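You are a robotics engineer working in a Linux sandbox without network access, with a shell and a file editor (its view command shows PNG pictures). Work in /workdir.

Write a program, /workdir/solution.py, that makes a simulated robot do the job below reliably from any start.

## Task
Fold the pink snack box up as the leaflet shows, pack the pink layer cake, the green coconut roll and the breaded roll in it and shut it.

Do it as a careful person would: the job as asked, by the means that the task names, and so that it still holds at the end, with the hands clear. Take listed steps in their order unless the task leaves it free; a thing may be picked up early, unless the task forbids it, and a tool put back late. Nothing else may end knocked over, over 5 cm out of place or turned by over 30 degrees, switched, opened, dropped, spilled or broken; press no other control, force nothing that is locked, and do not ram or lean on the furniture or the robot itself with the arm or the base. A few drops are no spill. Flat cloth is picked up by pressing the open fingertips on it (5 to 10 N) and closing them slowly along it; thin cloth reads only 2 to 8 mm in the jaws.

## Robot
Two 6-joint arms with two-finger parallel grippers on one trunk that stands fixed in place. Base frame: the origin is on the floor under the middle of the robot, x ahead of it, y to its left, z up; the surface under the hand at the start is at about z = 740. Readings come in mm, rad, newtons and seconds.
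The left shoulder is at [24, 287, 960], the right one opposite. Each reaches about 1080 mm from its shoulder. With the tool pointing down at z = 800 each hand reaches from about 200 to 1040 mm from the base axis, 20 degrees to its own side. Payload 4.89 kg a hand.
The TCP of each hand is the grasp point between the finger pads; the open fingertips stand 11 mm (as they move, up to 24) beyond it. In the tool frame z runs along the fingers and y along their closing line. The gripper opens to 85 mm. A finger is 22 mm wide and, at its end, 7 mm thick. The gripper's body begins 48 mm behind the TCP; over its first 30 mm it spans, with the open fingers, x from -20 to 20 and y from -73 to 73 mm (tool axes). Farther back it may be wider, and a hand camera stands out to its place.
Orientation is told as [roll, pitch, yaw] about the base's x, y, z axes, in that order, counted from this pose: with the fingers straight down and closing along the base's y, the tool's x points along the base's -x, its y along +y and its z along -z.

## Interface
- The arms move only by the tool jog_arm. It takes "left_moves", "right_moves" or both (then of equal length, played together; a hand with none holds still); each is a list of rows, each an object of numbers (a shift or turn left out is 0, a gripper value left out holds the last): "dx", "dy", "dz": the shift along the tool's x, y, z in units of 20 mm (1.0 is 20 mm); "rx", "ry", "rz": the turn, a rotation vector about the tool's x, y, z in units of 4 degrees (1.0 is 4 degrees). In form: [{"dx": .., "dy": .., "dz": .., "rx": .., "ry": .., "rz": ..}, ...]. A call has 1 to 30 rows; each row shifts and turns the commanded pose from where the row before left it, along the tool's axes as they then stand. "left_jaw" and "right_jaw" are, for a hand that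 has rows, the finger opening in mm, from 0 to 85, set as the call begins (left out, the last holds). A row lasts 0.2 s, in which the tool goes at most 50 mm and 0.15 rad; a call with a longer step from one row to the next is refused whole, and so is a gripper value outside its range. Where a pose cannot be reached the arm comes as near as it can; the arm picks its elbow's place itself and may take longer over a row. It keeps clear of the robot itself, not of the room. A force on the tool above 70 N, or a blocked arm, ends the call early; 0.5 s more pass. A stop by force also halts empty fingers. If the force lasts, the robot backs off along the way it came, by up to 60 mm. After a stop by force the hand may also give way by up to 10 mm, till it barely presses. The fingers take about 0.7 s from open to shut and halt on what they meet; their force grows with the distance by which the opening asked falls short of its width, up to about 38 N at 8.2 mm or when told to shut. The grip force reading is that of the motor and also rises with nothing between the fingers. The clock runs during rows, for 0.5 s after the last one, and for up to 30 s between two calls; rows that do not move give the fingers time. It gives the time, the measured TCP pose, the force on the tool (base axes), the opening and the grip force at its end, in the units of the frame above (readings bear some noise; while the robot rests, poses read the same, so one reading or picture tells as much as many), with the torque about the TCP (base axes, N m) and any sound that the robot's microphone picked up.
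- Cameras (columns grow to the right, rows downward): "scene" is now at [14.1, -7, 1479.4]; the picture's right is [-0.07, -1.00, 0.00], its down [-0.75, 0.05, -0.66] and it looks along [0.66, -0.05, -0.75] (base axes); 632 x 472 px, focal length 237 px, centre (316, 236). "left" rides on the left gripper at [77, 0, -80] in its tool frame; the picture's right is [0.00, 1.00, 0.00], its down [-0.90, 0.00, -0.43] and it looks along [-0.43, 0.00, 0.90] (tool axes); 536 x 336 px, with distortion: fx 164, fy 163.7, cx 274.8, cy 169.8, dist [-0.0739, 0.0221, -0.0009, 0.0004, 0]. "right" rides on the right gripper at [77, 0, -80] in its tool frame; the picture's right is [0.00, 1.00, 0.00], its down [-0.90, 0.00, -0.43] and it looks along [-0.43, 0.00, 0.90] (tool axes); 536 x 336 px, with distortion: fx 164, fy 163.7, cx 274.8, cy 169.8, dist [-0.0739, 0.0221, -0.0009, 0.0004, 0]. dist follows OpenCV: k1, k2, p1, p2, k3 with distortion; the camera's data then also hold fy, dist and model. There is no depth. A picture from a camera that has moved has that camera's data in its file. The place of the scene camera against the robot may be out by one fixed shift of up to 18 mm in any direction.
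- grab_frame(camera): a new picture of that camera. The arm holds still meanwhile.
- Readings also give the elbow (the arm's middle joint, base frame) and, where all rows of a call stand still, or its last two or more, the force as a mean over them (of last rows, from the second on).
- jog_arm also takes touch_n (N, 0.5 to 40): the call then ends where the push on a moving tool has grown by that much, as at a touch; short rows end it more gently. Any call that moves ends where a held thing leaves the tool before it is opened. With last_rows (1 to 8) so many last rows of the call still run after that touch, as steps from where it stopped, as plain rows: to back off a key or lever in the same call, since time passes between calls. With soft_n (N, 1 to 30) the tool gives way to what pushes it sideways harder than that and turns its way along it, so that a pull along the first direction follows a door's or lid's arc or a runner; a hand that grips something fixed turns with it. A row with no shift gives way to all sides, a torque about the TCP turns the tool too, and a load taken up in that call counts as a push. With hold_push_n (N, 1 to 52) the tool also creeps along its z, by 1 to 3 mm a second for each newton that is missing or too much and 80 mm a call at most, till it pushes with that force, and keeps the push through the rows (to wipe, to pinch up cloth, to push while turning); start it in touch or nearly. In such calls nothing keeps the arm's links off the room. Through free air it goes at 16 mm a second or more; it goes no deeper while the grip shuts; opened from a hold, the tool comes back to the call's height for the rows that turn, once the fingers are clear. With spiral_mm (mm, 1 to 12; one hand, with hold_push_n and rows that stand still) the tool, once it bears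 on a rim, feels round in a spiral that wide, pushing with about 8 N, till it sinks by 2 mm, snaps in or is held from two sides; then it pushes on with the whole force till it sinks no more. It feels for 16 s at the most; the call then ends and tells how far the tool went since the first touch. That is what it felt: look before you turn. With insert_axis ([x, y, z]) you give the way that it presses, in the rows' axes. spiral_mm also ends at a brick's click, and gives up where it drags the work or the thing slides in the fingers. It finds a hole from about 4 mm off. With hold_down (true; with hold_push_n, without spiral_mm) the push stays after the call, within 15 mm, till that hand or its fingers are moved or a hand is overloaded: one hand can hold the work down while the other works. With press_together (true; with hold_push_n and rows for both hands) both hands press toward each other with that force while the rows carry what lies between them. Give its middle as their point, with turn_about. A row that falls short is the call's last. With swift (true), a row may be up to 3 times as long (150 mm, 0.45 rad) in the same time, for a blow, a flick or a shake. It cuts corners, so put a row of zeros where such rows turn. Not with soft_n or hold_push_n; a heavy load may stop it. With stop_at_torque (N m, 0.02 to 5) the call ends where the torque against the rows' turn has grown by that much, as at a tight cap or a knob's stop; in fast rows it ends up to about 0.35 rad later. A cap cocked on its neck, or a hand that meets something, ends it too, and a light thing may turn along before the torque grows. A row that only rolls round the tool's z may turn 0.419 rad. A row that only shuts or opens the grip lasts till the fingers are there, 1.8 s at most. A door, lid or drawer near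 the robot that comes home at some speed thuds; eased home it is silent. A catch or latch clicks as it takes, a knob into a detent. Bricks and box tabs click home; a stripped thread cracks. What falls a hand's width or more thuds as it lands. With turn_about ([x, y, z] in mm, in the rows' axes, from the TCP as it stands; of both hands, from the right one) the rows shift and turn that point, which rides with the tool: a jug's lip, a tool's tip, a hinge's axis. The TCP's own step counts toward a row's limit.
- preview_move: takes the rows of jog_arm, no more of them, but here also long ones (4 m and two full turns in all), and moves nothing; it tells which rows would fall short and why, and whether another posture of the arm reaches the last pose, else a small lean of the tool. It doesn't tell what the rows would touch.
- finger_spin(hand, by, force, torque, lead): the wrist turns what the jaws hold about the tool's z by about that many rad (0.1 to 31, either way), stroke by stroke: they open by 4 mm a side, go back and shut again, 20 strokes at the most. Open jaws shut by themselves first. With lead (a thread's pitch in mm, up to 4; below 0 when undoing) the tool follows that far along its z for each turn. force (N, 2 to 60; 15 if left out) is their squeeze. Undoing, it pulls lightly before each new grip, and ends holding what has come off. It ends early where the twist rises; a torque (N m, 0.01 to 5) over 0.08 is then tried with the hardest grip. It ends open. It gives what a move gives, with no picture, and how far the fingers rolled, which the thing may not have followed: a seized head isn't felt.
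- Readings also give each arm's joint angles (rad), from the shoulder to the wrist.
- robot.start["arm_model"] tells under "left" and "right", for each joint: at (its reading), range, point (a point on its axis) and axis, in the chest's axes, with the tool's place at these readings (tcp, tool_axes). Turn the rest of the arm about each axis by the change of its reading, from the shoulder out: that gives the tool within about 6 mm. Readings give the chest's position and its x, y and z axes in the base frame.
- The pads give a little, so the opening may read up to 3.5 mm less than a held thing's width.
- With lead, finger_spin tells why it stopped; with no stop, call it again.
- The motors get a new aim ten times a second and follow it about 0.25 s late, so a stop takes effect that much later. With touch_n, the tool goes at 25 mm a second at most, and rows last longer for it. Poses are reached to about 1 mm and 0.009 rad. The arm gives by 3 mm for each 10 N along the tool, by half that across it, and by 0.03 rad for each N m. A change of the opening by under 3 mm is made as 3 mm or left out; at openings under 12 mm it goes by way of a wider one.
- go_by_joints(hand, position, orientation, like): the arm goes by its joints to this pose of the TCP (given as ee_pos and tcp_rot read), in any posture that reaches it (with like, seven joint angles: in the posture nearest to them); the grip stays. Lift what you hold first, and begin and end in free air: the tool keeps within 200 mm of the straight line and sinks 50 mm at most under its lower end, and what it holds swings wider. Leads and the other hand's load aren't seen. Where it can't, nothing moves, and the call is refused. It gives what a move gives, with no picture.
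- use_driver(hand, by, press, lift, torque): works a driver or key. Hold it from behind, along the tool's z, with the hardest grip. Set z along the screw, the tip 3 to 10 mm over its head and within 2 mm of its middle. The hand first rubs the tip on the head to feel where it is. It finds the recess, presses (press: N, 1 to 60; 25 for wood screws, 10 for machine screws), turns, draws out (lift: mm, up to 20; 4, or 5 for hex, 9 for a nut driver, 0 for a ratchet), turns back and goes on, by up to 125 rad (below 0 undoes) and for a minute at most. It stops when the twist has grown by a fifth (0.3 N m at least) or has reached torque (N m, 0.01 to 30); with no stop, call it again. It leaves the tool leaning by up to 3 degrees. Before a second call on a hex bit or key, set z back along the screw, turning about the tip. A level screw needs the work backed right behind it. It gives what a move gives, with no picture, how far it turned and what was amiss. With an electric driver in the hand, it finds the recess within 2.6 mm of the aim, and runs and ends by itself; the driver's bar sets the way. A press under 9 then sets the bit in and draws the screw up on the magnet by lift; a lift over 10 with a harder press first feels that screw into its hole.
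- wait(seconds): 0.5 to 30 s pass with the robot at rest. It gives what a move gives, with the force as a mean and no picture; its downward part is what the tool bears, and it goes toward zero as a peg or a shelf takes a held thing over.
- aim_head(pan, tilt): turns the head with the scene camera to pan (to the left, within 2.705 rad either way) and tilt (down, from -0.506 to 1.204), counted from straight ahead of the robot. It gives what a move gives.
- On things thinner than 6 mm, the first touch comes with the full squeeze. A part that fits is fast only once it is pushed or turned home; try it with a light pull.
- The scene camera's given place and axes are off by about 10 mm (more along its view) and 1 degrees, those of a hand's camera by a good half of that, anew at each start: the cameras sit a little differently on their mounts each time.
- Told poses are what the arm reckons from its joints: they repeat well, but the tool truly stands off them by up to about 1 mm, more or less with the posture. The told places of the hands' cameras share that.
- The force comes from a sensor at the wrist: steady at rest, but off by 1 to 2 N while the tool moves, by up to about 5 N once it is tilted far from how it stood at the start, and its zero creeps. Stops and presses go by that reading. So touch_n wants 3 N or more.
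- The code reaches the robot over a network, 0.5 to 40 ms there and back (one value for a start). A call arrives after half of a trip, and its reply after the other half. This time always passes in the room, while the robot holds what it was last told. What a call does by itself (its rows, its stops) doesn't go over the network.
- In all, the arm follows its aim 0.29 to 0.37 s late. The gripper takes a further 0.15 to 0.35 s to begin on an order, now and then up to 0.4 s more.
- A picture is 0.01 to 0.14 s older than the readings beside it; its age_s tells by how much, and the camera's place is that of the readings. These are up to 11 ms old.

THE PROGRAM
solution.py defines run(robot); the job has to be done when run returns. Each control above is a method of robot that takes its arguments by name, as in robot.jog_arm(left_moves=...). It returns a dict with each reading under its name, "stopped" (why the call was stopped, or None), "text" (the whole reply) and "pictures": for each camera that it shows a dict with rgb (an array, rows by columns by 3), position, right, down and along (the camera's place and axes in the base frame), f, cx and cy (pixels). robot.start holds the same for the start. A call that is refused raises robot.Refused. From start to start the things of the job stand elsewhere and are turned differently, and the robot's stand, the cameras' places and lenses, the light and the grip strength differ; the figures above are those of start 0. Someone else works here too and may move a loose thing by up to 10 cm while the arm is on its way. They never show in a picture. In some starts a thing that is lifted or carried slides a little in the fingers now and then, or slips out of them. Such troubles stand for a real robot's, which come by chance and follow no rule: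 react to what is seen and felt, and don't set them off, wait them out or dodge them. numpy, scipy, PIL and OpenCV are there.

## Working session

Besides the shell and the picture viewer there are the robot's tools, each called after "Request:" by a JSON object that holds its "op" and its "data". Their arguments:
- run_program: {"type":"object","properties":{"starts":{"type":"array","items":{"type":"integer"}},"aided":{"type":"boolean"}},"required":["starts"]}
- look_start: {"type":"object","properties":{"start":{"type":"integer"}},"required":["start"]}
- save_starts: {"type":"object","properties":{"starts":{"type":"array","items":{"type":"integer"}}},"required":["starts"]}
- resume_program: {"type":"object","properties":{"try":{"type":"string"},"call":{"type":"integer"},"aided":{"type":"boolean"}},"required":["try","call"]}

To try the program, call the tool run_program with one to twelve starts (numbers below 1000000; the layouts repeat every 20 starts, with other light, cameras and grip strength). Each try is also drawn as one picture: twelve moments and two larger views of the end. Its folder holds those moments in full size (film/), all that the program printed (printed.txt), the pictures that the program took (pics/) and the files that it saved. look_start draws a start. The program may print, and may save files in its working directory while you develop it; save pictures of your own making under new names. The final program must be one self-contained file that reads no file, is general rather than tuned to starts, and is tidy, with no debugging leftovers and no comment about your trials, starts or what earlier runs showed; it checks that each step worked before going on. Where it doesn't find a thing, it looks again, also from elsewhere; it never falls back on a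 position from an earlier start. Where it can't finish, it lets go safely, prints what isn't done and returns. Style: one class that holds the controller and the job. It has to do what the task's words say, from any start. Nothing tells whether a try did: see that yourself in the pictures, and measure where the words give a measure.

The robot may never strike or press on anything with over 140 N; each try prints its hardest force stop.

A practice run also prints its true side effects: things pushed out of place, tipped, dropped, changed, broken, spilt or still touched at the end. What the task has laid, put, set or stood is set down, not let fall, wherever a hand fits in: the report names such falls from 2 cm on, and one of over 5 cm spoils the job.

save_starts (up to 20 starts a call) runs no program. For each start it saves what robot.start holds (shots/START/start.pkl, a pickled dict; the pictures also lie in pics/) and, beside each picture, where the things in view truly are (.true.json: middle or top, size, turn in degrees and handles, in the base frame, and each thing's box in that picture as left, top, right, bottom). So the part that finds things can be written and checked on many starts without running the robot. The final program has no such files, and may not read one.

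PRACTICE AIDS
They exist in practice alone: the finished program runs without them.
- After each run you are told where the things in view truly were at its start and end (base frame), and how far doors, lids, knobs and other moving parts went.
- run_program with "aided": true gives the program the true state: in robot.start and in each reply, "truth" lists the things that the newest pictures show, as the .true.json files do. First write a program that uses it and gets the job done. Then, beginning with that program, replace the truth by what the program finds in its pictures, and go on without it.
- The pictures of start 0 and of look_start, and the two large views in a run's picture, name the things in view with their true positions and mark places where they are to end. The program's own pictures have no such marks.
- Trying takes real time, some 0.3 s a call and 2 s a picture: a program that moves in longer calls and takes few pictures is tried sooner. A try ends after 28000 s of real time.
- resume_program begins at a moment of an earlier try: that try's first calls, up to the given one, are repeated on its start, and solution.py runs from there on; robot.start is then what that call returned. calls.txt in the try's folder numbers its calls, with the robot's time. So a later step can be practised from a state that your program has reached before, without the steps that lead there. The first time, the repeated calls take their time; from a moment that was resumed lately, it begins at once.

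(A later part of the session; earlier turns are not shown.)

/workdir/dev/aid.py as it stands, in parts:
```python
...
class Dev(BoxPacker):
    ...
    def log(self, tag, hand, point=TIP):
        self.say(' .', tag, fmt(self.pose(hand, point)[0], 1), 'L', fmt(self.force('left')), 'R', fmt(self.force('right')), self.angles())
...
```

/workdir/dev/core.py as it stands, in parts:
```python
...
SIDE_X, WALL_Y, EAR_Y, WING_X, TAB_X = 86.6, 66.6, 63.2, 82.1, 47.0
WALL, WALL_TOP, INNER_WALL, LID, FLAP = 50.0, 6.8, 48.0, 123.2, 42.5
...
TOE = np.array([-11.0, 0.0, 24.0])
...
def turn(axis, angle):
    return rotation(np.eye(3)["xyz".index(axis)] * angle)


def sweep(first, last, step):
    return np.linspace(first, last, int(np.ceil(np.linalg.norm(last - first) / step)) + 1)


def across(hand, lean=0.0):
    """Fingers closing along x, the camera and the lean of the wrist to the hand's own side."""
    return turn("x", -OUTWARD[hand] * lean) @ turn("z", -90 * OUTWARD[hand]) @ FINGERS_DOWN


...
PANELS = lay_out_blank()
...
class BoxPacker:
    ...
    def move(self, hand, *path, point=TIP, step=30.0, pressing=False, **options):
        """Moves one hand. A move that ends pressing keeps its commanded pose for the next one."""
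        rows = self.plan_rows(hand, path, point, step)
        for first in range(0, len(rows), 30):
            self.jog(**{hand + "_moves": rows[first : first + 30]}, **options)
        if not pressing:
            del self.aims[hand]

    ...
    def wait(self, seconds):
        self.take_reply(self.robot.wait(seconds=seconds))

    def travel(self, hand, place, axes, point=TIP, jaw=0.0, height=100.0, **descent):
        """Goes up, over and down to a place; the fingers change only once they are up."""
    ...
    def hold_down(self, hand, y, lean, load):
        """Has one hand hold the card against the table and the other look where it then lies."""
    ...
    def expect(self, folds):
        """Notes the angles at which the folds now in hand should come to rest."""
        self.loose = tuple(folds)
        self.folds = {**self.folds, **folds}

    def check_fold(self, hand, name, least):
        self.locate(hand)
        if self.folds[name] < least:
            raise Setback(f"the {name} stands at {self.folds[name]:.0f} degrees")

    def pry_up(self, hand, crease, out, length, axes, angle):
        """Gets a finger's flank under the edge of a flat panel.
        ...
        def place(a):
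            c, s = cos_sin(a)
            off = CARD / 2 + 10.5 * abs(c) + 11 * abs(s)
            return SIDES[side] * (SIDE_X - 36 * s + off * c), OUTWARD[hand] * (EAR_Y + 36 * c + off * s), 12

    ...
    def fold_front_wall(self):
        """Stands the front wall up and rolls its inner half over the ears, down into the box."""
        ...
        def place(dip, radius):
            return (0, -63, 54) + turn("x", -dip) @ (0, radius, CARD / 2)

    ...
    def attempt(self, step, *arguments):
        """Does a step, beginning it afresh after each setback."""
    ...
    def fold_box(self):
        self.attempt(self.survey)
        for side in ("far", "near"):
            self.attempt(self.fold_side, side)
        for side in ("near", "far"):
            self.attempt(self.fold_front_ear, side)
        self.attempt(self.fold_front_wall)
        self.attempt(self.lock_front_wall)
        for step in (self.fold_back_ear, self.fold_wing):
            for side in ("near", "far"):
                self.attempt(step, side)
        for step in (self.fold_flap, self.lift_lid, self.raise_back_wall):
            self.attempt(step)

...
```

Request:
{"op": "run_program", "data": {"starts": [0,7], "aided": true}}

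```text
start 0: the program ran to its end; ended at 818 s after 406 calls; force stops 0; side effects: none; picture: runs/055_start0/film.png
truly, at the start (base frame, mm): pink snack box middle [639.0, 79.0, 741.0], turned 4.0 degrees; pink layer cake middle [565.0, -247.0, 754.0], turned -90.0 degrees; pink snack box inside top [639.0, 81.0, 743.0], turned 4.0 degrees; green coconut roll middle [640.0, -241.0, 755.0], turned -86.0 degrees; breaded roll middle [715.0, -236.0, 755.0], turned -82.0 degrees; pink snack box back wall middle [632.0, 171.0, 741.0], turned to -0.0 degrees (shut 90.0, open 0.0); pink snack box left side middle [528.0, 71.0, 741.0], turned to -0.0 degrees (shut 90.0, open 0.0); pink snack box left back ear middle [521.0, 162.0, 741.0], turned to 0.0 degrees (shut 90.0, open 0.0); pink snack box right side middle [751.0, 87.0, 741.0], turned to -0.0 degrees (shut 90.0, open 0.0); pink snack box right back ear middle [744.0, 178.0, 741.0], turned to 0.0 degrees (shut 90.0, open 0.0); pink snack box lid middle [626.0, 257.0, 741.0], turned to -0.0 degrees (shut 90.0, open 0.0); pink snack box front wall middle [646.0, -12.0, 741.0], turned to -0.0 degrees (shut 90.0, open 0.0); pink snack box wall top middle [648.0, -41.0, 741.0], turned to -0.0 degrees (shut 90.0, open 0.0); pink snack box left lid wing middle [525.0, 252.0, 741.0], turned to 0.0 degrees (shut 90.0, open 0.0); pink snack box right lid wing middle [726.0, 267.0, 741.0], turned to 0.0 degrees (shut 90.0, open 0.0); pink snack box left front ear middle [535.0, -21.0, 741.0], turned to -0.0 degrees (shut 90.0, open 0.0)
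truly, at the end (base frame, mm): pink snack box middle [600.0, 32.0, 742.0], turned 1.0 degrees; pink layer cake middle [565.0, -247.0, 754.0], turned -90.0 degrees; pink snack box inside top [600.0, 33.0, 743.0], turned 1.0 degrees; green coconut roll middle [640.0, -241.0, 755.0], turned -86.0 degrees; breaded roll middle [715.0, -236.0, 755.0], turned -82.0 degrees; pink snack box inner wall middle [601.0, -83.0, 787.0], turned to 1.0 degrees (shut 90.0, open 0.0); pink snack box wall top middle [601.0, -83.0, 759.0], turned to 72.1 degrees (shut 90.0, open 0.0); pink snack box front wall middle [601.0, -59.0, 749.0], turned to 16.6 degrees (shut 90.0, open 0.0); pink snack box left front ear middle [542.0, -33.0, 768.0], turned to 89.6 degrees (shut 90.0, open 0.0); pink snack box right front ear middle [660.0, -30.0, 769.0], turned to 91.3 degrees (shut 90.0, open 0.0); steel cake dish middle [640.0, -241.0, 744.0], turned -86.0 degrees; pink snack box lid flap middle [596.0, 292.0, 742.0], turned to 0.0 degrees (shut 90.0, open 0.0); pink snack box lid middle [597.0, 210.0, 741.0], turned to -0.0 degrees (shut 90.0, open 0.0); pink snack box left side middle [512.0, 30.0, 767.0], turned to 86.4 degrees (shut 90.0, open 0.0); pink snack box right side middle [688.0, 33.0, 767.0], turned to 85.0 degrees (shut 90.0, open 0.0); pink snack box right lid wing middle [698.0, 214.0, 742.0], turned to 0.0 degrees (shut 90.0, open 0.0)
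truly, parts that move: pink snack box back wall turns from 90 (shut) to 0 (open) degrees: -0 at the start, -0 to -0 on the way, -0 at the end; pink snack box left side turns from 90 (shut) to 0 (open) degrees: -0 at the start, -0.1 to 150.7 on the way, 86.4 at the end; pink snack box left back ear turns from 90 (shut) to 0 (open) degrees: 0 at the start, -44.5 to 0 on the way, -22.2 at the end; pink snack box right side turns from 90 (shut) to 0 (open) degrees: -0 at the start, -0 to 146.8 on the way, 85 at the end; pink snack box right back ear turns from 90 (shut) to 0 (open) degrees: 0 at the start, -27.9 to 0 on the way, -12.8 at the end; pink snack box lid turns from 90 (shut) to 0 (open) degrees: -0 at the start, -0 to -0 on the way, -0 at the end; pink snack box front wall turns from 90 (shut) to 0 (open) degrees: -0 at the start, -0 to 24.3 on the way, 16.6 at the end; pink snack box wall top turns from 90 (shut) to 0 (open) degrees: -0 at the start, -0 to 127.1 on the way, 72.1 at the end
Not done: folding the box, packing it, shutting it (the front wall stands at 18 degrees).

start 7: the program ran to its end; ended at 790 s after 404 calls; force stops 0; side effects: none; picture: runs/055_start7/film.png
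truly, at the start (base frame, mm): pink snack box middle [654.0, -95.0, 741.0], turned 0.0 degrees; pink layer cake middle [757.0, -322.0, 754.0], turned 90.0 degrees; pink snack box inside top [654.0, -93.0, 743.0], turned 0.0 degrees; green coconut roll middle [682.0, -327.0, 755.0], turned 94.0 degrees; breaded roll middle [607.0, -332.0, 755.0], turned 98.0 degrees; pink snack box left lid wing middle [553.0, 86.0, 741.0], turned to 0.0 degrees (shut 90.0, open 0.0); pink snack box left back ear middle [542.0, -4.0, 741.0], turned to 0.0 degrees (shut 90.0, open 0.0); pink snack box lid middle [654.0, 83.0, 741.0], turned to -0.0 degrees (shut 90.0, open 0.0); pink snack box back wall middle [654.0, -3.0, 741.0], turned to -0.0 degrees (shut 90.0, open 0.0); pink snack box left side middle [542.0, -95.0, 741.0], turned to -0.0 degrees (shut 90.0, open 0.0); pink snack box lid flap middle [654.0, 165.0, 741.0], turned to 0.0 degrees (shut 90.0, open 0.0); pink snack box left front ear middle [542.0, -188.0, 741.0], turned to -0.0 degrees (shut 90.0, open 0.0); steel cake dish middle [682.0, -327.0, 744.0], turned 94.0 degrees; pink snack box right lid wing middle [754.0, 86.0, 741.0], turned to 0.0 degrees (shut 90.0, open 0.0); pink snack box inner wall middle [654.0, -243.0, 741.0], turned to -0.0 degrees (shut 90.0, open 0.0); pink snack box right back ear middle [765.0, -4.0, 741.0], turned to 0.0 degrees (shut 90.0, open 0.0)
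truly, at the end (base frame, mm): pink snack box middle [596.0, -56.0, 742.0], turned 0.0 degrees; pink layer cake middle [757.0, -322.0, 754.0], turned 90.0 degrees; pink snack box inside top [596.0, -54.0, 743.0], turned 0.0 degrees; green coconut roll middle [682.0, -327.0, 755.0], turned 94.0 degrees; breaded roll middle [638.0, -331.0, 755.0], turned 98.0 degrees; pink snack box inner wall middle [595.0, -172.0, 786.0], turned to 1.0 degrees (shut 90.0, open 0.0); pink snack box wall top middle [595.0, -171.0, 758.0], turned to 71.0 degrees (shut 90.0, open 0.0); pink snack box front wall middle [595.0, -147.0, 748.0], turned to 15.6 degrees (shut 90.0, open 0.0); pink snack box right front ear middle [654.0, -120.0, 768.0], turned to 89.5 degrees (shut 90.0, open 0.0); pink snack box left front ear middle [537.0, -119.0, 767.0], turned to 89.7 degrees (shut 90.0, open 0.0); pink snack box lid flap middle [597.0, 204.0, 742.0], turned to 0.0 degrees (shut 90.0, open 0.0); steel cake dish middle [682.0, -327.0, 744.0], turned 94.0 degrees; pink snack box lid middle [597.0, 122.0, 741.0], turned to -0.0 degrees (shut 90.0, open 0.0); pink snack box right side middle [684.0, -57.0, 767.0], turned to 86.4 degrees (shut 90.0, open 0.0); pink snack box left side middle [508.0, -55.0, 767.0], turned to 88.2 degrees (shut 90.0, open 0.0); pink snack box right lid wing middle [697.0, 125.0, 742.0], turned to 0.0 degrees (shut 90.0, open 0.0)
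truly, parts that move: pink snack box left lid wing turns from 90 (shut) to 0 (open) degrees: 0 at the start, 0 to 0 on the way, 0 at the end; pink snack box left back ear turns from 90 (shut) to 0 (open) degrees: 0 at the start, -48 to 0.1 on the way, -24.4 at the end; pink snack box lid turns from 90 (shut) to 0 (open) degrees: -0 at the start, -0 to -0 on the way, -0 at the end; pink snack box back wall turns from 90 (shut) to 0 (open) degrees: -0 at the start, -0 to -0 on the way, -0 at the end; pink snack box left side turns from 90 (shut) to 0 (open) degrees: -0 at the start, -0.1 to 151.6 on the way, 88.2 at the end; pink snack box lid flap turns from 90 (shut) to 0 (open) degrees: 0 at the start, 0 to 0 on the way, 0 at the end; pink snack box left front ear turns from 90 (shut) to 0 (open) degrees: -0 at the start, -48 to 153.5 on the way, 89.7 at the end; pink snack box right lid wing turns from 90 (shut) to 0 (open) degrees: 0 at the start, 0 to 0 on the way, 0 at the end
Not done: folding the box, packing it, shutting it (the front wall stands at 15 degrees).
```

```bash
cd /workdir; dev/pr 2 | head -95
```

```text
/workdir/runs/055_start0
0 == survey call 0
20 cal left err 1.5,0.2,0.4 mount -1.4,2.7,18,-0.6,-0.4,-0.4 bal 1.02,1.01,0.98
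24 edge 6 490,0
40 cal right err 0.4,0.1,0.1 mount 8.1,1.7,1,-0.4,0,0.4 bal 1.02,1.02,1.01
44 snack 11 pink -100,-321,-4 true -98,-320,14,-4 c1.05
46 snack 12 green -23,-320,-1 true -22,-319,15,-0 c0.46
47 snack 13 bread 52,-320,5 true 53,-320,15,4 c0.80
47 == fold_side far call 31
53 fit 14 r err 0.5,0.2,0.1
85 fit 15 r err 0.5,-0.2,-0.2
87 fit 16 r err 0.7,-0.1,-0.2
100 fit 17 r err -0.2,0.2,-0.2
121 . pried 128.4,-12.4,27.3 L -6,1,34 R 13,1,3 FS=33 (598,34,1)
141 . creased 52.2,-11.8,25.3 L -5,1,34 R 7,-0,8 FS=147 FFE=-28 FBE=-28
151 fit 18 r err -0.4,0,-0.4 FS 86/87
151 == fold_side near call 80
173 . pried -126.9,-11.7,24.8 L 8,-1,28 R -12,0,3 FS=87 FFE=-13 FBE=-13 NS=35 (599,34,1)
193 . creased -50.8,-11.9,22.5 L 7,-0,28 R -7,0,6 NS=151 NFE=-45 NBE=-44
203 fit 19 r err 0.1,0.1,-0.1 NS 88/89
203 == fold_front_ear near call 101
219 . ear -57.9,-36.9,12.4 L 1,0,33 R 1,-1,-0 NS=83 NFE=153 NBE=-22
230 fit 20 r err 0.1,0.1,-0.1 NFE 89/90 NS 89/89
230 == fold_front_ear far call 111
246 . ear 58.4,-36.9,11.8 L 1,0,32 R -1,-1,1 FFE=156 NS=89 NFE=90
258 fit 21 r err 0.1,0,-0.1 FFE 89/91 FS 86/87
258 == fold_front_wall call 120
274 . pried 1.3,-154.2,51.5 L 1,6,33 R 1,-5,1 FW=14 WT=19 IW=14 FFE=91
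295 . raised -0.5,-68.7,40.5 L 0,6,33 R 0,-3,2 FW=23 WT=127 IW=9 FFE=110 NS=87 NFE=112
303 . level -1,-24.3,56.6 L 0,5,33 R -0,1,-0 FW=17 WT=72 IW=1 FS=85 FFE=91 NFE=90
306 . dip-3 -0.8,-21.3,56.3 L 0,5,33 R -1,-0,-1 
308 . dip5 -1.1,-22.4,50.9 L 1,5,33 R 0,0,-0 
309 . dip15 -0.5,-23.4,43.3 L 0,5,33 R -0,0,0 
311 . dip30 -0.4,-25.5,32.9 L 0,5,33 R -0,-0,-0 
314 . dip50 -0.9,-31.8,17.5 L 1,5,33 R 0,1,-0 
316 . dip62 -0.4,-38.8,9.8 L 0,5,33 R 0,1,-0 
318 . in -0.9,-47.2,7.3 L -2,-6,40 R -0,1,0 
320 . in -0.7,-55.2,7.7 L -1,-6,39 R 0,1,-0 
322 . in -0.5,-60.9,9.9 L -1,-6,39 R 0,1,-0 
323 . in -1,-66,18.2 L -1,-6,39 R -0,0,-1 
325 . in -0.8,-65.9,4.4 L -1,-6,40 R -0,0,-0 
341 . seated -0.6,-63.3,22.5 L 0,0,33 R 0,-0,0 
346 fit 22 r err -0.5,0.1,-0.2 FW 18/17 WT 85/72 IW 88/1
346 SETBACK fold_front_wall the front wall stands at 18 degrees
360 fit 23 r err -0.6,0.2,-0.2 FW 18/17 WT 85/72 IW 89/1
373 fit 24 r err -0.6,0.3,-0.2 FW 18/17 WT 84/72 IW 89/1
389 . pried -0.2,-148.1,49.3 L 1,6,31 R -1,-0,-1 
408 . raised -0.6,-67.1,41.5 L 1,5,31 R 0,-0,-0 (599,33,1)
417 . level -0.3,-23.5,58.0 L 1,4,30 R -0,-0,-0 
420 . dip-3 -0.9,-20.9,58.2 L 1,4,31 R -0,-0,-0 
421 . dip5 -0.4,-21.1,51.8 L 1,4,31 R -0,-0,0 
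423 . dip15 -0.6,-22.1,45.0 L 1,4,31 R -1,0,-0 
425 . dip30 -0.2,-24.4,33.9 L 1,4,31 R -1,0,-0 
427 . dip50 -0.8,-30.4,18.5 L 1,4,31 R -1,0,-0 
429 . dip62 -0.2,-37.7,11.1 L 1,4,31 R 0,1,-0 
433 . in -0.5,-46.1,8.6 L -1,-7,39 R -0,0,-0 
435 . in -0.7,-54,8.7 L -1,-7,39 R -1,1,-0 
436 . in -0.7,-60.1,11.3 L -1,-7,39 R -0,0,-0 
438 . in -0.4,-65.2,19.6 L -0,-6,39 R -1,1,-1 
441 . in -0.1,-65.1,5.0 L -1,-7,40 R -0,-0,-0 
458 . seated -0.9,-63.6,22.6 L 1,1,32 R -0,-0,-0 
462 fit 25 r err -0.1,1,-0.2 FW 18/17 WT 108/72 IW 90/1
462 SETBACK fold_front_wall the front wall stands at 18 degrees
476 fit 26 r err -0.2,0.7,-0.2 FW 19/17 WT 109/72 IW 90/1
488 fit 27 r err -0,1,-0.2 FW 18/17 WT 109/72 IW 90/1
503 . pried 0.6,-147.2,49.2 L -1,5,32 R -0,-1,-1 
523 . raised 0.3,-67.8,41.5 L -1,5,32 R -1,-1,-0 
531 . level -0.3,-24.2,57.9 L -1,4,32 R -1,-0,1 
535 . dip-3 -0.5,-21.3,58.3 L -1,4,32 R -0,-0,-0 
536 . dip5 0.1,-22.3,52.2 L -1,4,32 R 1,-1,0 
538 . dip15 0.1,-23.5,45.5 L -1,4,32 R 1,-0,0 
540 . dip30 0.1,-24.7,35.1 L -1,4,32 R 0,0,0 
542 . dip50 0.5,-31.4,19.0 L -1,4,32 R -0,0,0 
544 . dip62 0,-38.3,11.3 L -1,4,32 R -0,-0,0 (599,32,1)
549 . in 0.5,-47,9.2 L 0,-8,39 R 0,1,0 (599,33,1)
550 . in 0.4,-54.9,8.9 L -0,-8,39 R -0,-0,-0 
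552 . in -0.2,-60.8,11.7 L -0,-8,39 R -1,0,-1 
554 . in 0.2,-65.9,20.0 L -0,-7,39 R -0,0,0 
556 . in 0.4,-65.7,6.1 L -0,-7,39 R -0,-0,0 
573 . seated -0.4,-63.2,22.8 L -2,1,33 R -0,-1,0 
577 fit 28 r err -0.4,0.5,-0.2 FW 18/17 WT 105/72 IW 68/1
577 SETBACK fold_front_wall the front wall stands at 18 degrees
591 fit 29 r err -0.1,0.5,-0.1 FW 18/17 WT 105/72 IW 68/1
603 fit 30 r err 0,0.3,-0.2 FW 18/17 WT 104/72 IW 68/1
620 . pried 0.1,-146.7,49.4 L -0,6,30 R -0,-0,-1 
639 . raised -0.6,-67.2,41.5 L -0,5,30 R 0,-1,0 (599,32,1)
648 . level -1,-23.6,58.1 L -0,5,30 R 0,-0,-0 
651 . dip-3 -0.8,-20.6,57.9 L -0,4,30 R 0,-1,-1 
652 . dip5 -0.6,-21.7,52.4 L -0,4,30 R 0,1,0 
654 . dip15 -0.6,-22.7,44.9 L -0,4,30 R 0,0,-1 
656 . dip30 -0.5,-24.7,34.6 L -0,4,30 R -0,0,-0 
658 . dip50 -0.9,-30.4,19.2 L -0,4,30 R 0,0,-0 
660 . dip62 -0.8,-37.9,11.1 L -0,4,30 R -0,1,-0 
664 . in -1,-45.7,8.9 L -1,-7,40 R 1,1,-0 
665 . in -0.2,-54,8.7 L -1,-7,40 R 0,0,-1 
```

```bash
cd /workdir; grep -n "def fold_front_wall" -A32 dev/core_aided.py; grep -n "def pry" -A30 dev/core_aided.py
```

```text
251:    def fold_front_wall(self):
252-        self.locate("right")
253-        length = WALL + WALL_TOP + INNER_WALL
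254-        point, arc = self.pry_up("right", "left", (0, -WALL_Y), (0, -1), length, across("right"), 14, 32)
255-        rise = [arc(a, length - np.interp(a, [0, 30, 72], [6.5, 8, 14])) for a in sweep(1, 72, 3)]
256-        self.move("right", *rise, (0, -89, 70), (0, -83, 42), (0, -67, 42), point=TOE, step=5, pressing=True)
257-        self.wait(3)
258-        self.log("raised", "right", TOE)
259-
260-        def place(dip, radius):
261-            c, s = cos_sin(dip)
262-            return 0, -63 + radius * c + CARD / 2 * s, 54 - radius * s + CARD / 2 * c
263-
264-        self.move("right", *[place(dip, 42) for dip in sweep(-95, -40, 6)], point=TOE, step=5, pressing=True)
265-        self.log("over", "right", TOE)
266-        for dip in (-20, -4):
267-            self.move("right", place(dip, 40), point=TOE, step=3, pressing=True)
268-            self.log("dip%d" % dip, "right", TOE)
269-        for dip, radius in ((-3, 42), (5, 41), (15, 41), (30, 43), (50, 48), (62, 50)):
270-            self.move("right", place(dip, radius), point=HEEL, step=2, pressing=True)
271-            self.log("dip%d" % dip, "right", HEEL)
272-        self.bear("left", 40, (0, 8, 0))
273-        for y, z in ((-46, 8), (-54, 8), (-60, 11), (-65, 19), (-65, 5)):
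274-            self.move("right", (0, y, z), point=HEEL, step=2, pressing=True)
275-            self.log("in", "right", HEEL)
276-        self.move("right", (0, -56, 10), (0, -45, 16), point=HEEL, step=3)
277-        self.bear("left", 32)
278-        self.hold("right", (0, -63, RIM_Z), 0, load=42, point=TIP)
279-        self.wait(1)
280-        self.log("seated", "right")
281-        self.let_go("right")
282-        if self.clicks < 2:
283-            raise Setback("the tabs did not click home")
178:    def pry_up(self, hand, holder, crease, out, length, axes, squeeze, angle):
179-        """Gets a finger's flank under the edge of a flat panel.
180-
181-        The flank presses on the edge and rises with it, which leaves the edge standing off the
182-        table; then it takes the edge again from lower down. Returns the tool point that touches
183-        and the function that gives its place for a fold angle and a distance from the crease.
184-        """
185-        crease, out = np.array([*crease, 0.0]), np.array([*out, 0.0])
186-        point = TOE if axes[:, 0] @ out > 0 else HEEL
187-
188-        def arc(angle, radius):
189-            c, s = cos_sin(angle)
190-            return crease + (radius * c + CARD / 2 * s) * out + (radius * s - CARD / 2 * c + 0.5) * UP
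191-
192-        self.travel(hand, crease + (length + 8) * out + 5 * UP, axes, point)
193-        self.wait(0.5)
194-        self.zero_force(hand)
195-        self.bear(holder, self.force(holder)[2], 0.4 * squeeze * out)
196-        radius = length - squeeze / ARM_STIFFNESS
197-        self.move(hand, arc(0, length + 5) - 2 * UP, arc(0, radius) - 3 * UP, point=point, step=2, pressing=True)
198-        radius -= np.clip((squeeze - self.force(hand) @ out) / ARM_STIFFNESS, -2, 4)
199-        self.move(hand, *[arc(a, radius) for a in sweep(0, angle, 2)], point=point, pressing=True)
200-        self.wait(2)
201-        clear = arc(0, length + 9) + UP
202-        self.move(hand, arc(angle, length), (*clear[:2], arc(angle, length)[2]), clear, point=point, step=5)
203-        return point, arc
204-
205-    def crease(self, hand, holder, crease, out, length, axes, angle, dwell):
206-        """Folds a flat panel over to an angle, holds it there and lets it spring back."""
207-        radius = length - 7.5
208-        for squeeze in (14, 16, 18, 20):
```

```bash
cd /workdir; grep -H -B3 -A3 "raised" runs/0[45][0-9]*/log.txt | grep -v 055_ | cut -c1-170 | tail -44; grep -H -A1 "== fold_front_wall" -A3 runs/055_start7/log.txt; awk '$2>258 && $2<304' runs/055_start0/all.txt | sed 's/  */ /g'
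```

```text
runs/040_start0/log.txt-196.2 dip-25 0.3,-26.7,73.4 L -0,4,34 R 2,0,4 RS=80 RFE=103 WT=49 IW=12
runs/040_start0/log.txt-197.7 dip-12 0.1,-23.8,65.8 L 0,4,33 R -1,-3,6 RS=81 RFE=105 WT=53 IW=20
--
runs/041_start0/log.txt-118.6 rest -101.7,-12.7,40.0 L 4,-1,33 R 1,-1,0 LS=88 LBE=-19 LFE=-19
runs/041_start0/log.txt-141.8 earrest -55.5,-86.5,12.2 L 1,-0,34 R -0,-0,-1 LS=82 LFE=89
runs/041_start0/log.txt-160.2 earrest 55.3,-86.0,11.9 L 1,-0,34 R 0,-1,-0 RS=83 RFE=91
runs/041_start0/log.txt:193.7 raised 0.0,-67.3,41.9 L 0,5,34 R -0,-3,1 LFE=92 FW=91 WT=17 IW=2
runs/041_start0/log.txt-198.6 over -0.3,-31.8,82.8 L 0,5,34 R 0,-1,3 LFE=96 RFE=97 WT=38 IW=11
runs/041_start0/log.txt-200.3 dip-20 -0.0,-25.0,70.6 L 0,4,33 R -0,1,4 LS=82 LFE=99 RFE=98 FW=91 WT=55 IW=12
runs/041_start0/log.txt-201.8 dip-4 0.0,-22.1,60.0 L 1,4,33 R -1,-0,5 LS=84 RFE=99 WT=60 IW=23
--
runs/045_start1/log.txt-145.6 square -119.2,-50.5,30.5 L 1,1,34 R 1,-1,0 LS=89
runs/045_start1/log.txt-164.5 earrest 55.3,-85.3,11.7 L 1,1,34 R -0,0,-0 RS=86 RFE=91
runs/045_start1/log.txt-169.2 square 119.6,-49.8,29.4 L 1,1,34 R -0,0,0 RS=87
runs/045_start1/log.txt:203.9 raised 0.9,-67.6,42.7 L 0,6,34 R 0,-3,1 FW=90 WT=20 IW=2
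runs/045_start1/log.txt-208.8 over 1.0,-33.2,83.7 L 0,6,34 R -2,-3,2 WT=40 IW=9
runs/045_start1/log.txt-210.5 dip-20 1.3,-26.4,71.1 L 0,6,34 R -1,-1,3 WT=56 IW=12
runs/045_start1/log.txt-212.0 dip-4 1.5,-22.8,61.0 L 0,5,34 R -0,1,4 RS=88 WT=70
--
runs/050_start2/log.txt-199.4 square -119.4,-49.8,30.4 L 1,1,31 R 0,0,-0 LS=89
runs/050_start2/log.txt-218.0 earrest 55.3,-86.1,12.3 L -0,2,32 R 0,1,-0 RS=81 RFE=89
runs/050_start2/log.txt-222.6 square 119.2,-49.2,29.8 L -0,1,32 R -0,0,-0 RS=87
runs/050_start2/log.txt:260.2 raised 0.6,-65.3,67.5 L 3,6,28 R -11,-9,58 LFE=97 RFE=97 FW=91 WT=9 IW=-11 (600,70,-3)
runs/050_start2/log.txt-265.1 over -0.3,-32.6,81.5 L -0,6,31 R 0,-3,2 LFE=90 RFE=91 WT=39 IW=12
runs/050_start2/log.txt-266.7 dip-20 -0.2,-25.4,69.2 L -0,6,31 R 1,-0,3 RFE=91 WT=57
runs/050_start2/log.txt-268.1 dip-4 -0.4,-22.5,58.2 L -0,6,31 R 2,1,3 RS=88 WT=72
--
runs/050_start7/log.txt-203.1 square -119.5,-49.3,30.8 L 3,0,32 R 1,-0,-0 LS=89
runs/050_start7/log.txt-222.0 earrest 55.5,-85.4,11.5 L 2,1,32 R 0,-0,0 RS=82 RFE=90
runs/050_start7/log.txt-226.7 square 120.7,-50.3,30.8 L 2,0,32 R -0,-0,-0 RS=88
runs/050_start7/log.txt:264.0 raised -0.2,-67.6,41.9 L 1,6,33 R -1,-4,-1 FW=90 WT=14 IW=2
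runs/050_start7/log.txt-268.9 over 0.6,-32.6,83.1 L 1,6,33 R 2,-4,1 WT=38 IW=12
runs/050_start7/log.txt-270.5 dip-20 0.4,-25.3,70.6 L 1,5,33 R 2,-0,3 WT=56
runs/050_start7/log.txt-272.0 dip-4 0.3,-22.1,59.9 L 1,5,33 R 1,0,3 WT=70
--
--
--
--
--
--
--
--
--
--
runs/055_start7/log.txt:248 == fold_front_wall call 119
runs/055_start7/log.txt-263  . pried 0.9,-154.0,52.7 L 1,5,33 R 0,-6,1 FW=17 WT=15 IW=14 FS=88 FFE=90
runs/055_start7/log.txt-282  . raised -0.4,-67.9,41.6 L 1,6,33 R 1,-4,3 FW=22 WT=125 IW=9 FFE=106 NFE=109
runs/055_start7/log.txt-290  . level -0.8,-23.0,57.5 L 1,5,33 R -0,-0,-0 FW=16 WT=71 IW=1 FFE=90 NS=88 NFE=90
119 258.2 l [-0.2 6.2 9.6] e[ 2.5 0.5 14.7] f[ 1. 0.2 32.7] r [ 0. -69.4 124.3] e[ 0. 0.6 -0.7] f[ 0.7 -0. 0.1] 0.0 29.3
121 260.6 l [-0.1 6.2 9.6] e[ 2.5 0.5 14.7] f[ 1.2 0.2 32.5] r [ 0.3 -190. 100.6] e[0.3 0.4 0.6] f[-0.1 0.2 0.3] 0.0 29.3
122 262.3 l [-0.2 6.2 9.6] e[ 2.4 0.5 14.7] f[ 1.1 0.1 32.4] r [ 0.1 -191.1 5.2] e[ 0.1 -0.7 0.2] f[-0.2 -0.1 0.2] 0.0 29.0
123 263.3 l [-0.2 6.2 9.6] e[ 2.4 0.5 14.7] f[ 0.8 0.1 32.7] r [ 0.1 -191.1 5.3] e[0. 0. 0.] f[-0.1 0.1 0.3] 0.0 28.9
124 264.2 l [-0.2 6.3 9.7] e[ 2.2 2.5 14.8] f[-2.1 3.5 33.4] r [ 0. -191. 5.4] e[0. 0. 0.] f[-0.1 0. -0.1] 0.0 28.5
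125 265.1 l [-0.1 6.2 9.6] e[ 3. 3.1 14.5] f[ 0.6 5.9 32.6] r [ 0.1 -191. 5.3] e[0. 0. 0.] f[ 0. 0. -0.3] 0.0 29.0
126 268.1 l [-0.1 6.1 9.6] e[ 3. 3. 14.5] f[ 0.9 6.1 32.2] r [ 1.4 -182.4 0. ] e[ 1.5 -5.9 4. ] f[ -1. -15. 11.3] 0.0 28.0
127 272.0 l [-0.2 6.2 9.6] e[ 3. 3.1 14.5] f[ 0.4 6.2 32.6] r [ 1.2 -165.4 51.4] e[ 1.2 -2.7 -0.5] f[ 1.5 -5.9 1.1] 0.0 27.9
128 274.5 l [-0.1 6.2 9.6] e[ 3. 3.1 14.5] f[ 0.7 6.2 32.7] r [ 1.2 -165.2 51.6] e[ 1.2 -2.5 -0.3] f[ 1.3 -5.3 0.8] 0.0 27.7
129 279.8 l [-0.1 6.1 9.6] e[ 3. 3. 14.5] f[ 0.5 5.7 32.7] r [ 0.2 -191. 0.1] e[0.2 0.4 0.1] f[0.6 2.3 3.3] 0.0 29.5
130 286.5 l [-0.1 6.1 9.6] e[ 3. 3. 14.5] f[ 0.2 6. 32.7] r [ -1.2 -139.4 70.9] e[ -1.2 -61.4 28.9] f[ 0.1 -3.4 0.5] 0.0 27.6
131 291.4 l [-0.1 6.1 9.6] e[ 3. 3. 14.5] f[ 0.4 5.8 32.6] r [ -0.5 -79.9 40.7] e[-0.4 -1.9 -1.3] f[-0.2 -3.7 2.8] 0.0 27.7
132 294.9 l [-0.1 6. 9.6] e[ 3. 2.9 14.5] f[ 0.4 5.8 32.8] r [ -0.6 -79.7 40.6] e[-0.5 -1.7 -1.4] f[ 0.2 -3.1 2.5] 0.0 27.8
133 299.9 l [-0.1 6. 9.6] e[ 3. 2.9 14.5] f[ 0.7 5.5 32.7] r [ -0.4 -44.1 80.1] e[-0.3 -1.3 -2.1] f[-0.3 -0.2 -0.2] 0.0 29.1
134 301.6 l [0.1 6.1 9.5] e[ 3.2 3. 14.4] f[ 0.6 5.2 33.1] r [ -1.2 -38.3 67. ] e[-1.2 -1.4 -2.1] f[-0.3 0.8 -0.3] 0.0 29.6
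135 303.1 l [0.1 6.1 9.5] e[ 3.2 3. 14.4] f[ 0.4 5.2 33.1] r [ -1. -35.3 56.7] e[-1. -1.1 -1.6] f[-0.2 0.7 -0.2] 0.0 29.1
```

```bash
cd /workdir; awk '$2>228 && $2<270' runs/050_start7/all.txt | sed 's/  */ /g'; echo; awk '$2>248 && $2<285' runs/055_start7/all.txt | sed 's/  */ /g';echo; awk '$2>235 && $2<262' runs/050_start2/all.txt | sed 's/  */ /g'; grep -n "def plan_rows" -A45 dev/core_aided.py; grep -n "def sweep(" -A3 dev/core_aided.py
```

```text
92 229.6 l [0.8 6.1 9.1] e[ 3.5 0.4 15.1] f[ 2.5 0.9 32.4] r [ -1. -140.3 169. ] e[-1. -0.3 -1. ] f[ 0.7 -0.4 0.7]
93 230.4 l [0.8 6.1 9.1] e[ 3.5 0.4 15.1] f[ 2. 0.2 32.8] r [ 0.3 -139.6 170.5] e[0.3 0.4 0.5] f[ 0.5 -0.6 0.2]
94 231.7 l [-0.2 6.1 9.1] e[ 3.5 0.3 15.1] f[ 2. 0.2 32.7] r [ -0.6 -190.4 99.7] e[-0.6 -0. -0.3] f[ 0.7 -0.2 0.3]
95 233.4 l [-0.3 6.1 9.1] e[ 3.4 0.4 15.1] f[ 2. 0.3 32.8] r [ 0.1 -190.8 5.2] e[ 0.1 -0.4 0.2] f[ 0.2 -0. 0.3]
96 234.4 l [-0.3 6.1 9.1] e[ 3.4 0.4 15.1] f[ 2.2 0.3 32.3] r [ 0. -190.9 5.2] e[0. 0. 0.] f[-0.2 -0.1 0.6]
97 235.2 l [-0.2 6.1 9.1] e[ 2.7 2.2 15.1] f[ 0.8 5.9 33.2] r [ 0. -190.8 5.2] e[0. 0. 0.] f[ 0.4 0.1 -0.1]
98 238.1 l [-0.2 6. 9.1] e[ 2.7 2.1 15.1] f[ 1.1 6.3 32.6] r [ 0.5 -182.1 0. ] e[ 0.5 -5.5 4. ] f[ -0.4 -15.5 8.7]
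99 242.2 l [-0.2 6. 9.1] e[ 2.7 2.1 15.1] f[ 0.7 6.2 33.2] r [ 0.6 -164.7 52.8] e[ 0.6 -1.9 0.8] f[ 0. -6.4 0.9]
100 244.7 l [-0.2 6. 9.1] e[ 2.7 2.1 15.1] f[ 0.7 6.2 33. ] r [ 0.6 -164.5 52.9] e[ 0.6 -1.6 0.9] f[-0.4 -6. 1.1]
101 248.9 l [-0.2 6. 9.1] e[ 2.7 2.1 15.1] f[ 0.6 5.8 33.3] r [ -0.4 -190.9 0. ] e[-0.4 0.5 0. ] f[ 0.4 -0.5 -0.3]
102 255.6 l [-0.2 6. 9.1] e[ 2.7 2.1 15.1] f[ 0.8 6.1 32.9] r [ 0.1 -138.6 73.7] e[ 0.1 -60.6 31.7] f[ 0.1 -3.4 0.4]
103 260.5 l [-0.2 6. 9.1] e[ 2.7 2.1 15.1] f[ 0.7 5.8 32.9] r [ -0.2 -78.6 41.9] e[-0.2 -0.6 -0.1] f[-0.8 -4.2 -0.9]
104 264.0 l [-0.2 5.9 9.1] e[ 2.7 2. 15.1] f[ 0.8 6.2 32.9] r [ -0.2 -78.6 41.9] e[-0.2 -0.6 -0.1] f[-0.9 -4.2 -0.7]
105 268.9 l [-0.2 5.9 9.1] e[ 2.7 2. 15.1] f[ 0.9 6. 32.8] r [ 0.6 -43.6 83.1] e[ 0.6 -0.8 1. ] f[ 1.6 -4. 1.2]

120 249.8 l [0.2 6.3 9.1] e[ 3.1 -0.2 14.6] f[-0.9 0.8 33.3] r [ -0. -190.3 100.1] e[-0. 0.1 0.1] f[-0.1 -0.8 -0.6] 0.0 21.0
121 251.4 l [0.3 6.4 9.1] e[ 3.2 -0.1 14.6] f[-0.7 0.6 33.3] r [ -0.2 -190.7 4.8] e[-0.2 -0.3 -0.2] f[ 0. -0.6 0. ] 0.0 20.6
122 252.4 l [0.3 6.3 9.1] e[ 3.2 -0.2 14.6] f[-0.8 0.6 33.5] r [ -0.2 -190.7 5. ] e[0. 0. 0.] f[-0.1 -0.4 0.1] 0.0 20.9
123 253.3 l [0.3 6.4 9. ] e[ 3.5 1.6 14.5] f[-1.3 3.2 33.6] r [ -0.2 -190.7 5.1] e[0. 0. 0.] f[-0. 0.1 -0.1] 0.0 21.3
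124 254.2 l [0.2 6.3 9. ] e[ 3.9 2.3 14.5] f[ 1.9 4.7 33.1] r [ -0.2 -190.7 5. ] e[0. 0. 0.] f[-0.1 -0.3 0.1] 0.0 21.3
125 257.0 l [0.2 6.3 9. ] e[ 3.9 2.4 14.5] f[ 2. 5. 32.5] r [ 1.2 -181.7 0. ] e[ 1.2 -5.1 4. ] f[ -0.4 -16.6 11. ] 0.0 16.0
126 260.9 l [0.2 6.4 9. ] e[ 3.8 2.4 14.5] f[ 1.4 5.3 33.2] r [ 0.9 -165.1 52.7] e[ 0.9 -1.8 0.4] f[ 0.4 -6.4 1.2] 0.0 16.3
127 263.4 l [0.2 6.4 9. ] e[ 3.8 2.4 14.5] f[ 1.5 5.2 32.9] r [ 0.9 -165. 52.8] e[ 0.9 -1.7 0.5] f[ 0.3 -6.3 1.2] 0.0 15.8
128 267.5 l [0.2 6.3 9. ] e[ 3.8 2.3 14.5] f[ 1.4 4.8 32.9] r [ 0.6 -191.3 -0.1] e[ 0.6 0.1 -0.1] f[0.1 0. 1.7] 0.0 21.0
129 274.1 l [0.1 6.6 9. ] e[ 3.8 2.6 14.5] f[ 1.3 5.8 32.9] r [ -0.7 -138. 72.1] e[ -0.7 -60. 30.1] f[-0.1 -3.6 0.7] 0.0 16.1
130 279.0 l [0.1 6.5 9. ] e[ 3.8 2.5 14.5] f[ 1.3 5.5 32.8] r [ -0.3 -79.4 41.7] e[-0.3 -1.4 -0.3] f[ 0.5 -4.1 3.2] 0.0 16.0
131 282.5 l [0.1 6.5 9. ] e[ 3.8 2.5 14.5] f[ 1.4 5.6 32.7] r [ -0.4 -78.9 41.7] e[-0.4 -0.9 -0.3] f[ 0.5 -3.9 2.6] 0.0 16.2

100 237.8 l [-0.9 7.2 9.2] e[ 2.8 2.1 12.9] f[-0.8 5.3 31.1] r [ 0.5 -165.9 52.6] e[ 0.5 -2.3 0.1] f[ 2.2 -5.9 0.8]
101 240.4 l [-0.9 7.2 9.2] e[ 2.8 2.1 12.9] f[-0.8 5.3 31.3] r [ 0.4 -165.8 52.6] e[ 0.4 -2.2 0.1] f[ 1.8 -5.3 1. ]
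102 245.3 l [-0.9 7.2 9.2] e[ 2.8 2.1 12.9] f[-0.4 4.7 31.3] r [ -0.9 -191.8 0. ] e[-0.9 -0.4 -0. ] f[0.3 1.6 1.7]
103 251.9 l [-0.7 7.5 9.2] e[ 3. 2.4 12.8] f[-0.4 5.9 31.2] r [ -0.6 -138.7 71.3] e[ -0.5 -60.7 29.3] f[ 0.3 -3.7 1. ]
104 256.7 l [-0.7 7.5 9.2] e[ 3. 2.5 12.9] f[ 2.6 6.2 28.5] r [ 0.4 -76.6 67.4] e[ 0.4 1.4 25.4] f[-10.4 -8.7 56. ]
105 260.2 l [-0.7 7.5 9.2] e[ 3. 2.5 12.9] f[ 3. 6.3 28.1] r [ 0.6 -76.3 67.3] e[ 0.6 1.7 25.3] f[-10.8 -8.9 58. ]
86:    def plan_rows(self, hand, path, point, step):
87-        """Rows that lead the tool point along the path of places or (place, orientation) pairs."""
88-        place, axes = self.pose(hand, point, commanded=True)
89-        rows = []
90-        for waypoint in path:
91-            goal, goal_axes = waypoint if len(waypoint) == 2 else (waypoint, axes)
92-            shift = np.asarray(goal, float) - place
93-            spin = Rotation.from_matrix(axes.T @ goal_axes).as_rotvec(degrees=True)
94-            count = max(1, int(np.ceil(max(np.linalg.norm(shift) / step, np.linalg.norm(spin) / 7))))
95-            for _ in range(count):
96-                turned = axes @ Rotation.from_rotvec(spin / count, degrees=True).as_matrix()
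97-                stride = axes.T @ (shift / count + (axes - turned) @ point)
98-                values = [*(stride / 20), *(spin / count / 4)]
99-                rows.append(dict(zip(("dx", "dy", "dz", "rx", "ry", "rz"), map(float, values))))
100-                axes = turned
101-            place = place + shift
102-        self.aims[hand] = self.origin + self.axes @ (place - axes @ point), self.axes @ axes
103-        return rows
104-
105-    def take_reply(self, reply):
106-        self.state = reply
107-        self.clicks += sum(line.count("click") for line in reply["text"].splitlines() if line.startswith("heard"))
108-
109-    def jog(self, **order):
110-        self.take_reply(self.robot.jog_arm(**order))
111-        if self.state["stopped"]:
112-            self.aims.clear()
113-            raise Setback(self.state["stopped"])
114-
115-    def move(self, hand, *path, point=TIP, step=30.0, jaw=None, pressing=False):
116-        """Moves one hand. A move that ends pressing keeps its commanded pose for the next one."""
117-        rows = self.plan_rows(hand, path, point, step)
118-        grip = {} if jaw is None else {hand + "_jaw": float(jaw)}
119-        for first in range(0, len(rows), 30):
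120-            self.jog(**{hand + "_moves": rows[first : first + 30]}, **grip)
121-        if not pressing:
122-            del self.aims[hand]
123-
124-    def shift(self, hand, by, **options):
125-        self.move(hand, self.pose(hand, commanded=True)[0] + by, **options)
126-
127-    def wait(self, seconds):
128-        self.take_reply(self.robot.wait(seconds=seconds))
129-
130-    def bear(self, hand, load, sideways=(0.0, 0.0, 0.0)):
131-        """Trims a pressing hand till it pushes down with the load and sideways as asked."""
56:def sweep(first, last, step):
57-    return np.linspace(first, last, int(np.ceil(abs(last - first) / step)) + 1)
58-
59-
```

```bash
cd /workdir; dev/rs 055_start0 120 <<'E'
panel, length = PANELS["front wall"], WALL + WALL_TOP + INNER_WALL
_, arc = b.pry_up("right", panel.crease, panel.out, length, across("right"), 32)
b.log('rest','right',TOE)
R=lambda a: length - np.interp(a, [0, 30, 72, 88], [6.5, 8, 14, 18])
a0=1
for a1 in (20,35,50,62,72,80,88):
    b.move("right", *[arc(a,R(a)) for a in sweep(a0,a1,3)], point=TOE, step=6, pressing=True); b.told={k:v for k,v in b.told.items() if k not in ('FW','WT','IW')}; b.log('a%d'%a1,'right',TOE); a0=a1
b.wait(3)
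b.move("right", (0,-150,75), point=TOE, step=8); b.log('rest','right',TOE)
b.move("right", ((0,-140,20),across("right",25)), point=TOE, step=12); b.log('low','right',TOE)
for a in (22,40,55,70,90):
    b.move("right", arc(a,42), point=TOE, step=5, pressing=True); b.log('b%d'%a,'right',TOE)
b.move("right", ((0,-67,42),across("right")), point=TOE, step=5, pressing=True); b.log('up','right',TOE)
E
```

```text
(no output)
```

Request:
{"op": "resume_program", "data": {"try": "055_start0", "call": 120, "aided": true}}

```text
start 0: the program ran to its end; ended at 308 s after 25 calls; force stops 0; side effects: kue box is still touched; kue box front is still touched; picture: runs/056_start0/film.png
truly, at the start (base frame, mm): pink snack box middle [639.0, 79.0, 741.0], turned 4.0 degrees; pink layer cake middle [565.0, -247.0, 754.0], turned -90.0 degrees; pink snack box inside top [639.0, 81.0, 743.0], turned 4.0 degrees; green coconut roll middle [640.0, -241.0, 755.0], turned -86.0 degrees; breaded roll middle [715.0, -236.0, 755.0], turned -82.0 degrees; pink snack box back wall middle [632.0, 171.0, 741.0], turned to -0.0 degrees (shut 90.0, open 0.0); pink snack box left side middle [528.0, 71.0, 741.0], turned to -0.0 degrees (shut 90.0, open 0.0); pink snack box left back ear middle [521.0, 162.0, 741.0], turned to 0.0 degrees (shut 90.0, open 0.0); pink snack box right side middle [751.0, 87.0, 741.0], turned to -0.0 degrees (shut 90.0, open 0.0); pink snack box right back ear middle [744.0, 178.0, 741.0], turned to 0.0 degrees (shut 90.0, open 0.0); pink snack box lid middle [626.0, 257.0, 741.0], turned to -0.0 degrees (shut 90.0, open 0.0); pink snack box front wall middle [646.0, -12.0, 741.0], turned to -0.0 degrees (shut 90.0, open 0.0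); pink snack box wall top middle [648.0, -41.0, 741.0], turned to -0.0 degrees (shut 90.0, open 0.0); pink snack box left lid wing middle [525.0, 252.0, 741.0], turned to 0.0 degrees (shut 90.0, open 0.0); pink snack box right lid wing middle [726.0, 267.0, 741.0], turned to 0.0 degrees (shut 90.0, open 0.0); pink snack box left front ear middle [535.0, -21.0, 741.0], turned to -0.0 degrees (shut 90.0, open 0.0)
truly, at the end (base frame, mm): pink snack box middle [599.0, 34.0, 741.0], turned 1.0 degrees; pink layer cake middle [565.0, -247.0, 754.0], turned -90.0 degrees; pink snack box inside top [599.0, 35.0, 743.0], turned 1.0 degrees; green coconut roll middle [640.0, -241.0, 755.0], turned -86.0 degrees; breaded roll middle [715.0, -236.0, 755.0], turned -82.0 degrees; pink snack box wall top middle [600.0, -31.0, 795.0], turned to 31.2 degrees (shut 90.0, open 0.0); pink snack box inner wall middle [600.0, -15.0, 818.0], turned to 1.4 degrees (shut 90.0, open 0.0); pink snack box front wall middle [600.0, -33.0, 767.0], turned to 90.5 degrees (shut 90.0, open 0.0); pink snack box right front ear middle [659.0, -28.0, 768.0], turned to 91.4 degrees (shut 90.0, open 0.0); pink snack box left front ear middle [543.0, -31.0, 767.0], turned to 90.0 degrees (shut 90.0, open 0.0); pink snack box back wall middle [597.0, 125.0, 742.0], turned to 0.0 degrees (shut 90.0, open 0.0); pink snack box left side middle [512.0, 32.0, 767.0], turned to 89.3 degrees (shut 90.0, open 0.0); pink snack box right side middle [687.0, 35.0, 767.0], turned to 87.1 degrees (shut 90.0, open 0.0); pink snack box right back ear middle [691.0, 126.0, 766.0], turned to -12.9 degrees (shut 90.0, open 0.0); pink snack box left back ear middle [500.0, 121.0, 766.0], turned to -22.3 degrees (shut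 90.0, open 0.0); pink snack box lid middle [595.0, 212.0, 742.0], turned to -0.0 degrees (shut 90.0, open 0.0)
truly, parts that move: pink snack box back wall turns from 90 (shut) to 0 (open) degrees: -0 at the start, -0 to -0 on the way, 0 at the end; pink snack box left side turns from 90 (shut) to 0 (open) degrees: -0 at the start, -0.1 to 150.7 on the way, 89.3 at the end; pink snack box left back ear turns from 90 (shut) to 0 (open) degrees: 0 at the start, -44.5 to 0 on the way, -22.3 at the end; pink snack box right side turns from 90 (shut) to 0 (open) degrees: -0 at the start, -0 to 146.8 on the way, 87.1 at the end; pink snack box right back ear turns from 90 (shut) to 0 (open) degrees: 0 at the start, -27.9 to 0 on the way, -12.9 at the end; pink snack box lid turns from 90 (shut) to 0 (open) degrees: -0 at the start, -0 to -0 on the way, -0 at the end; pink snack box front wall turns from 90 (shut) to 0 (open) degrees: -0 at the start, -0 to 90.5 on the way, 90.5 at the end; pink snack box wall top turns from 90 (shut) to 0 (open) degrees: -0 at the start, -0 to 58.6 on the way, 31.2 at the end
```

```bash
cd /workdir; dev/pr; nproc
```

```text
/workdir/runs/056_start0
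274 . pried 0.9,-154.3,52.1 L 1,6,32 R -1,-6,2 FW=15 WT=17 IW=14 FS=87 FFE=91 FBE=-13 NS=89 NFE=90 NBE=-22 (599,34,1)
278 . rest -0.1,-180.3,0.2 L 1,6,32 R 0,0,1 FW=1 WT=2 IW=-1
281 . a20 0.4,-162.5,32.2 L 1,6,33 R -1,-10,3 FW=5 WT=18 IW=13
283 . a35 0.2,-148.8,54.0 L 1,6,33 R -1,-6,2 FW=13 WT=28 IW=14
285 . a50 0.2,-129.9,70.8 L 1,6,32 R 1,-3,1 FW=23 WT=38 IW=14
286 . a62 0.4,-112.7,81.0 L 0,6,33 R -1,-3,1 FW=33 WT=42 IW=14
288 . a72 0.4,-97,86.3 L 0,6,33 R 0,-2,2 FW=41 WT=47 IW=13
290 . a80 0.5,-83.7,87.4 L 1,6,33 R 0,-2,2 FW=47 WT=52 IW=13
291 . a88 0.3,-71.6,86.4 L 1,6,32 R 1,-2,2 FW=52 WT=58 IW=13
297 . rest 0.5,-150.8,74.6 L 0,5,33 R 1,1,0 FW=26 WT=31 IW=1
299 . low -0.6,-139.9,19.8 L 1,5,33 R 1,0,0 
301 . b22 0.2,-106.1,14.6 L 0,5,33 R 1,-1,1 FW=33 WT=34
303 . b40 0.5,-99.9,25.7 L 1,5,33 R 1,-2,-1 FW=43 WT=31
304 . b55 0.2,-92.5,33.2 L 0,5,33 R 2,-2,-2 FW=55
305 . b70 0.2,-82.8,38.5 L 1,5,33 R 1,-3,-1 FW=68
306 . b90 0.2,-68.7,42.0 L 1,5,33 R 1,-3,-2 FW=90
308 . up 0.9,-68.1,41.7 L 0,5,33 R 1,-3,-1 
2
```

```bash
cd /workdir; python3 - <<'E'
s=open('dev/core.py').read()
old=s[s.index("    def fold_front_wall(self):"):s.index("        def place(dip, radius):")]
new='''    def lift_front_wall(self):
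        """Bends the front strip up by its far edge, so that a finger can get under the wall itself."""
        self.hold_down("left", 15, 40, 32)
        self.expect({"front wall": 27, "wall top": 30})
        panel, length = PANELS["front wall"], WALL + WALL_TOP + INNER_WALL
        _, arc = self.pry_up("right", panel.crease, panel.out, length, across("right"), 32)
        rise = [arc(a, length - np.interp(a, [0, 30, 72, 88], [6.5, 8, 14, 18])) for a in sweep(1, 88, 3)]
        self.move("right", *rise, point=TOE, step=6, pressing=True)
        self.wait(3)
        self.log("lifted", "right", TOE)
        self.move("right", (0, -150, 75), point=TOE, step=8)
        self.check_fold("right", "front wall", 15)

    def roll_front_wall(self):
        """Stands the front wall up and rolls its inner half over the ears, down into the box."""
        self.hold_down("left", 15, 40, 32)
        self.expect({"front wall": 90, "wall top": 90, "inner wall": 90})
        self.clicks = 0
        self.travel("right", (0, -165, 22), across("right"), TOE)
        self.move("right", ((0, -128, 12), across("right", 22)), point=TOE, step=8)
        stand = [(0, -WALL_Y, 0) + turn("x", -angle) @ (0, -42, 0) for angle in sweep(15, 90, 7)]
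        self.move("right", *stand, (stand[-1], across("right")), point=TOE, step=6, pressing=True)
        self.wait(3)
        self.log("raised", "right", TOE)

'''
s=s.replace(old,new)
s=s.replace('''        self.attempt(self.fold_front_wall)
        self.attempt(self.lock_front_wall)
''','''        for step in (self.lift_front_wall, self.roll_front_wall, self.lock_front_wall):
            self.attempt(step)
''')
open('dev/core.py','w').write(s)
E
dev/full; head -12 runs/055_start7/log.txt
```

```text
0 == survey call 0
19  cal left err -0.2,-0.7,-0.0 mount 2.5,2.8,-1.5,-0.2,0.2,0.4 bal 1.07,1.10,1.18
23  edge 6 487,0
38  cal right err 0.2,-0.7,0.1 mount -0.9,0.3,2.2,-0.1,-0.0,-0.3 bal 1.16,1.21,1.33
42  snack 11 pink  105,-224,-1 true 102,-226,14,-0 c1.15
44  snack 12 green 28,-233,2 true 27,-231,15,4 c0.61
45  snack 13 bread -47,-236,11 true -48,-236,15,8 c1.09
45 == fold_side far call 31
51  fit 14 r  err 0.2,-1.0,0.0
83  fit 15 r  err 0.8,-1.0,0.2
84  fit 16 r  err 0.6,-1.0,0.2
96  fit 17 r  err -0.2,-0.9,0.1
```

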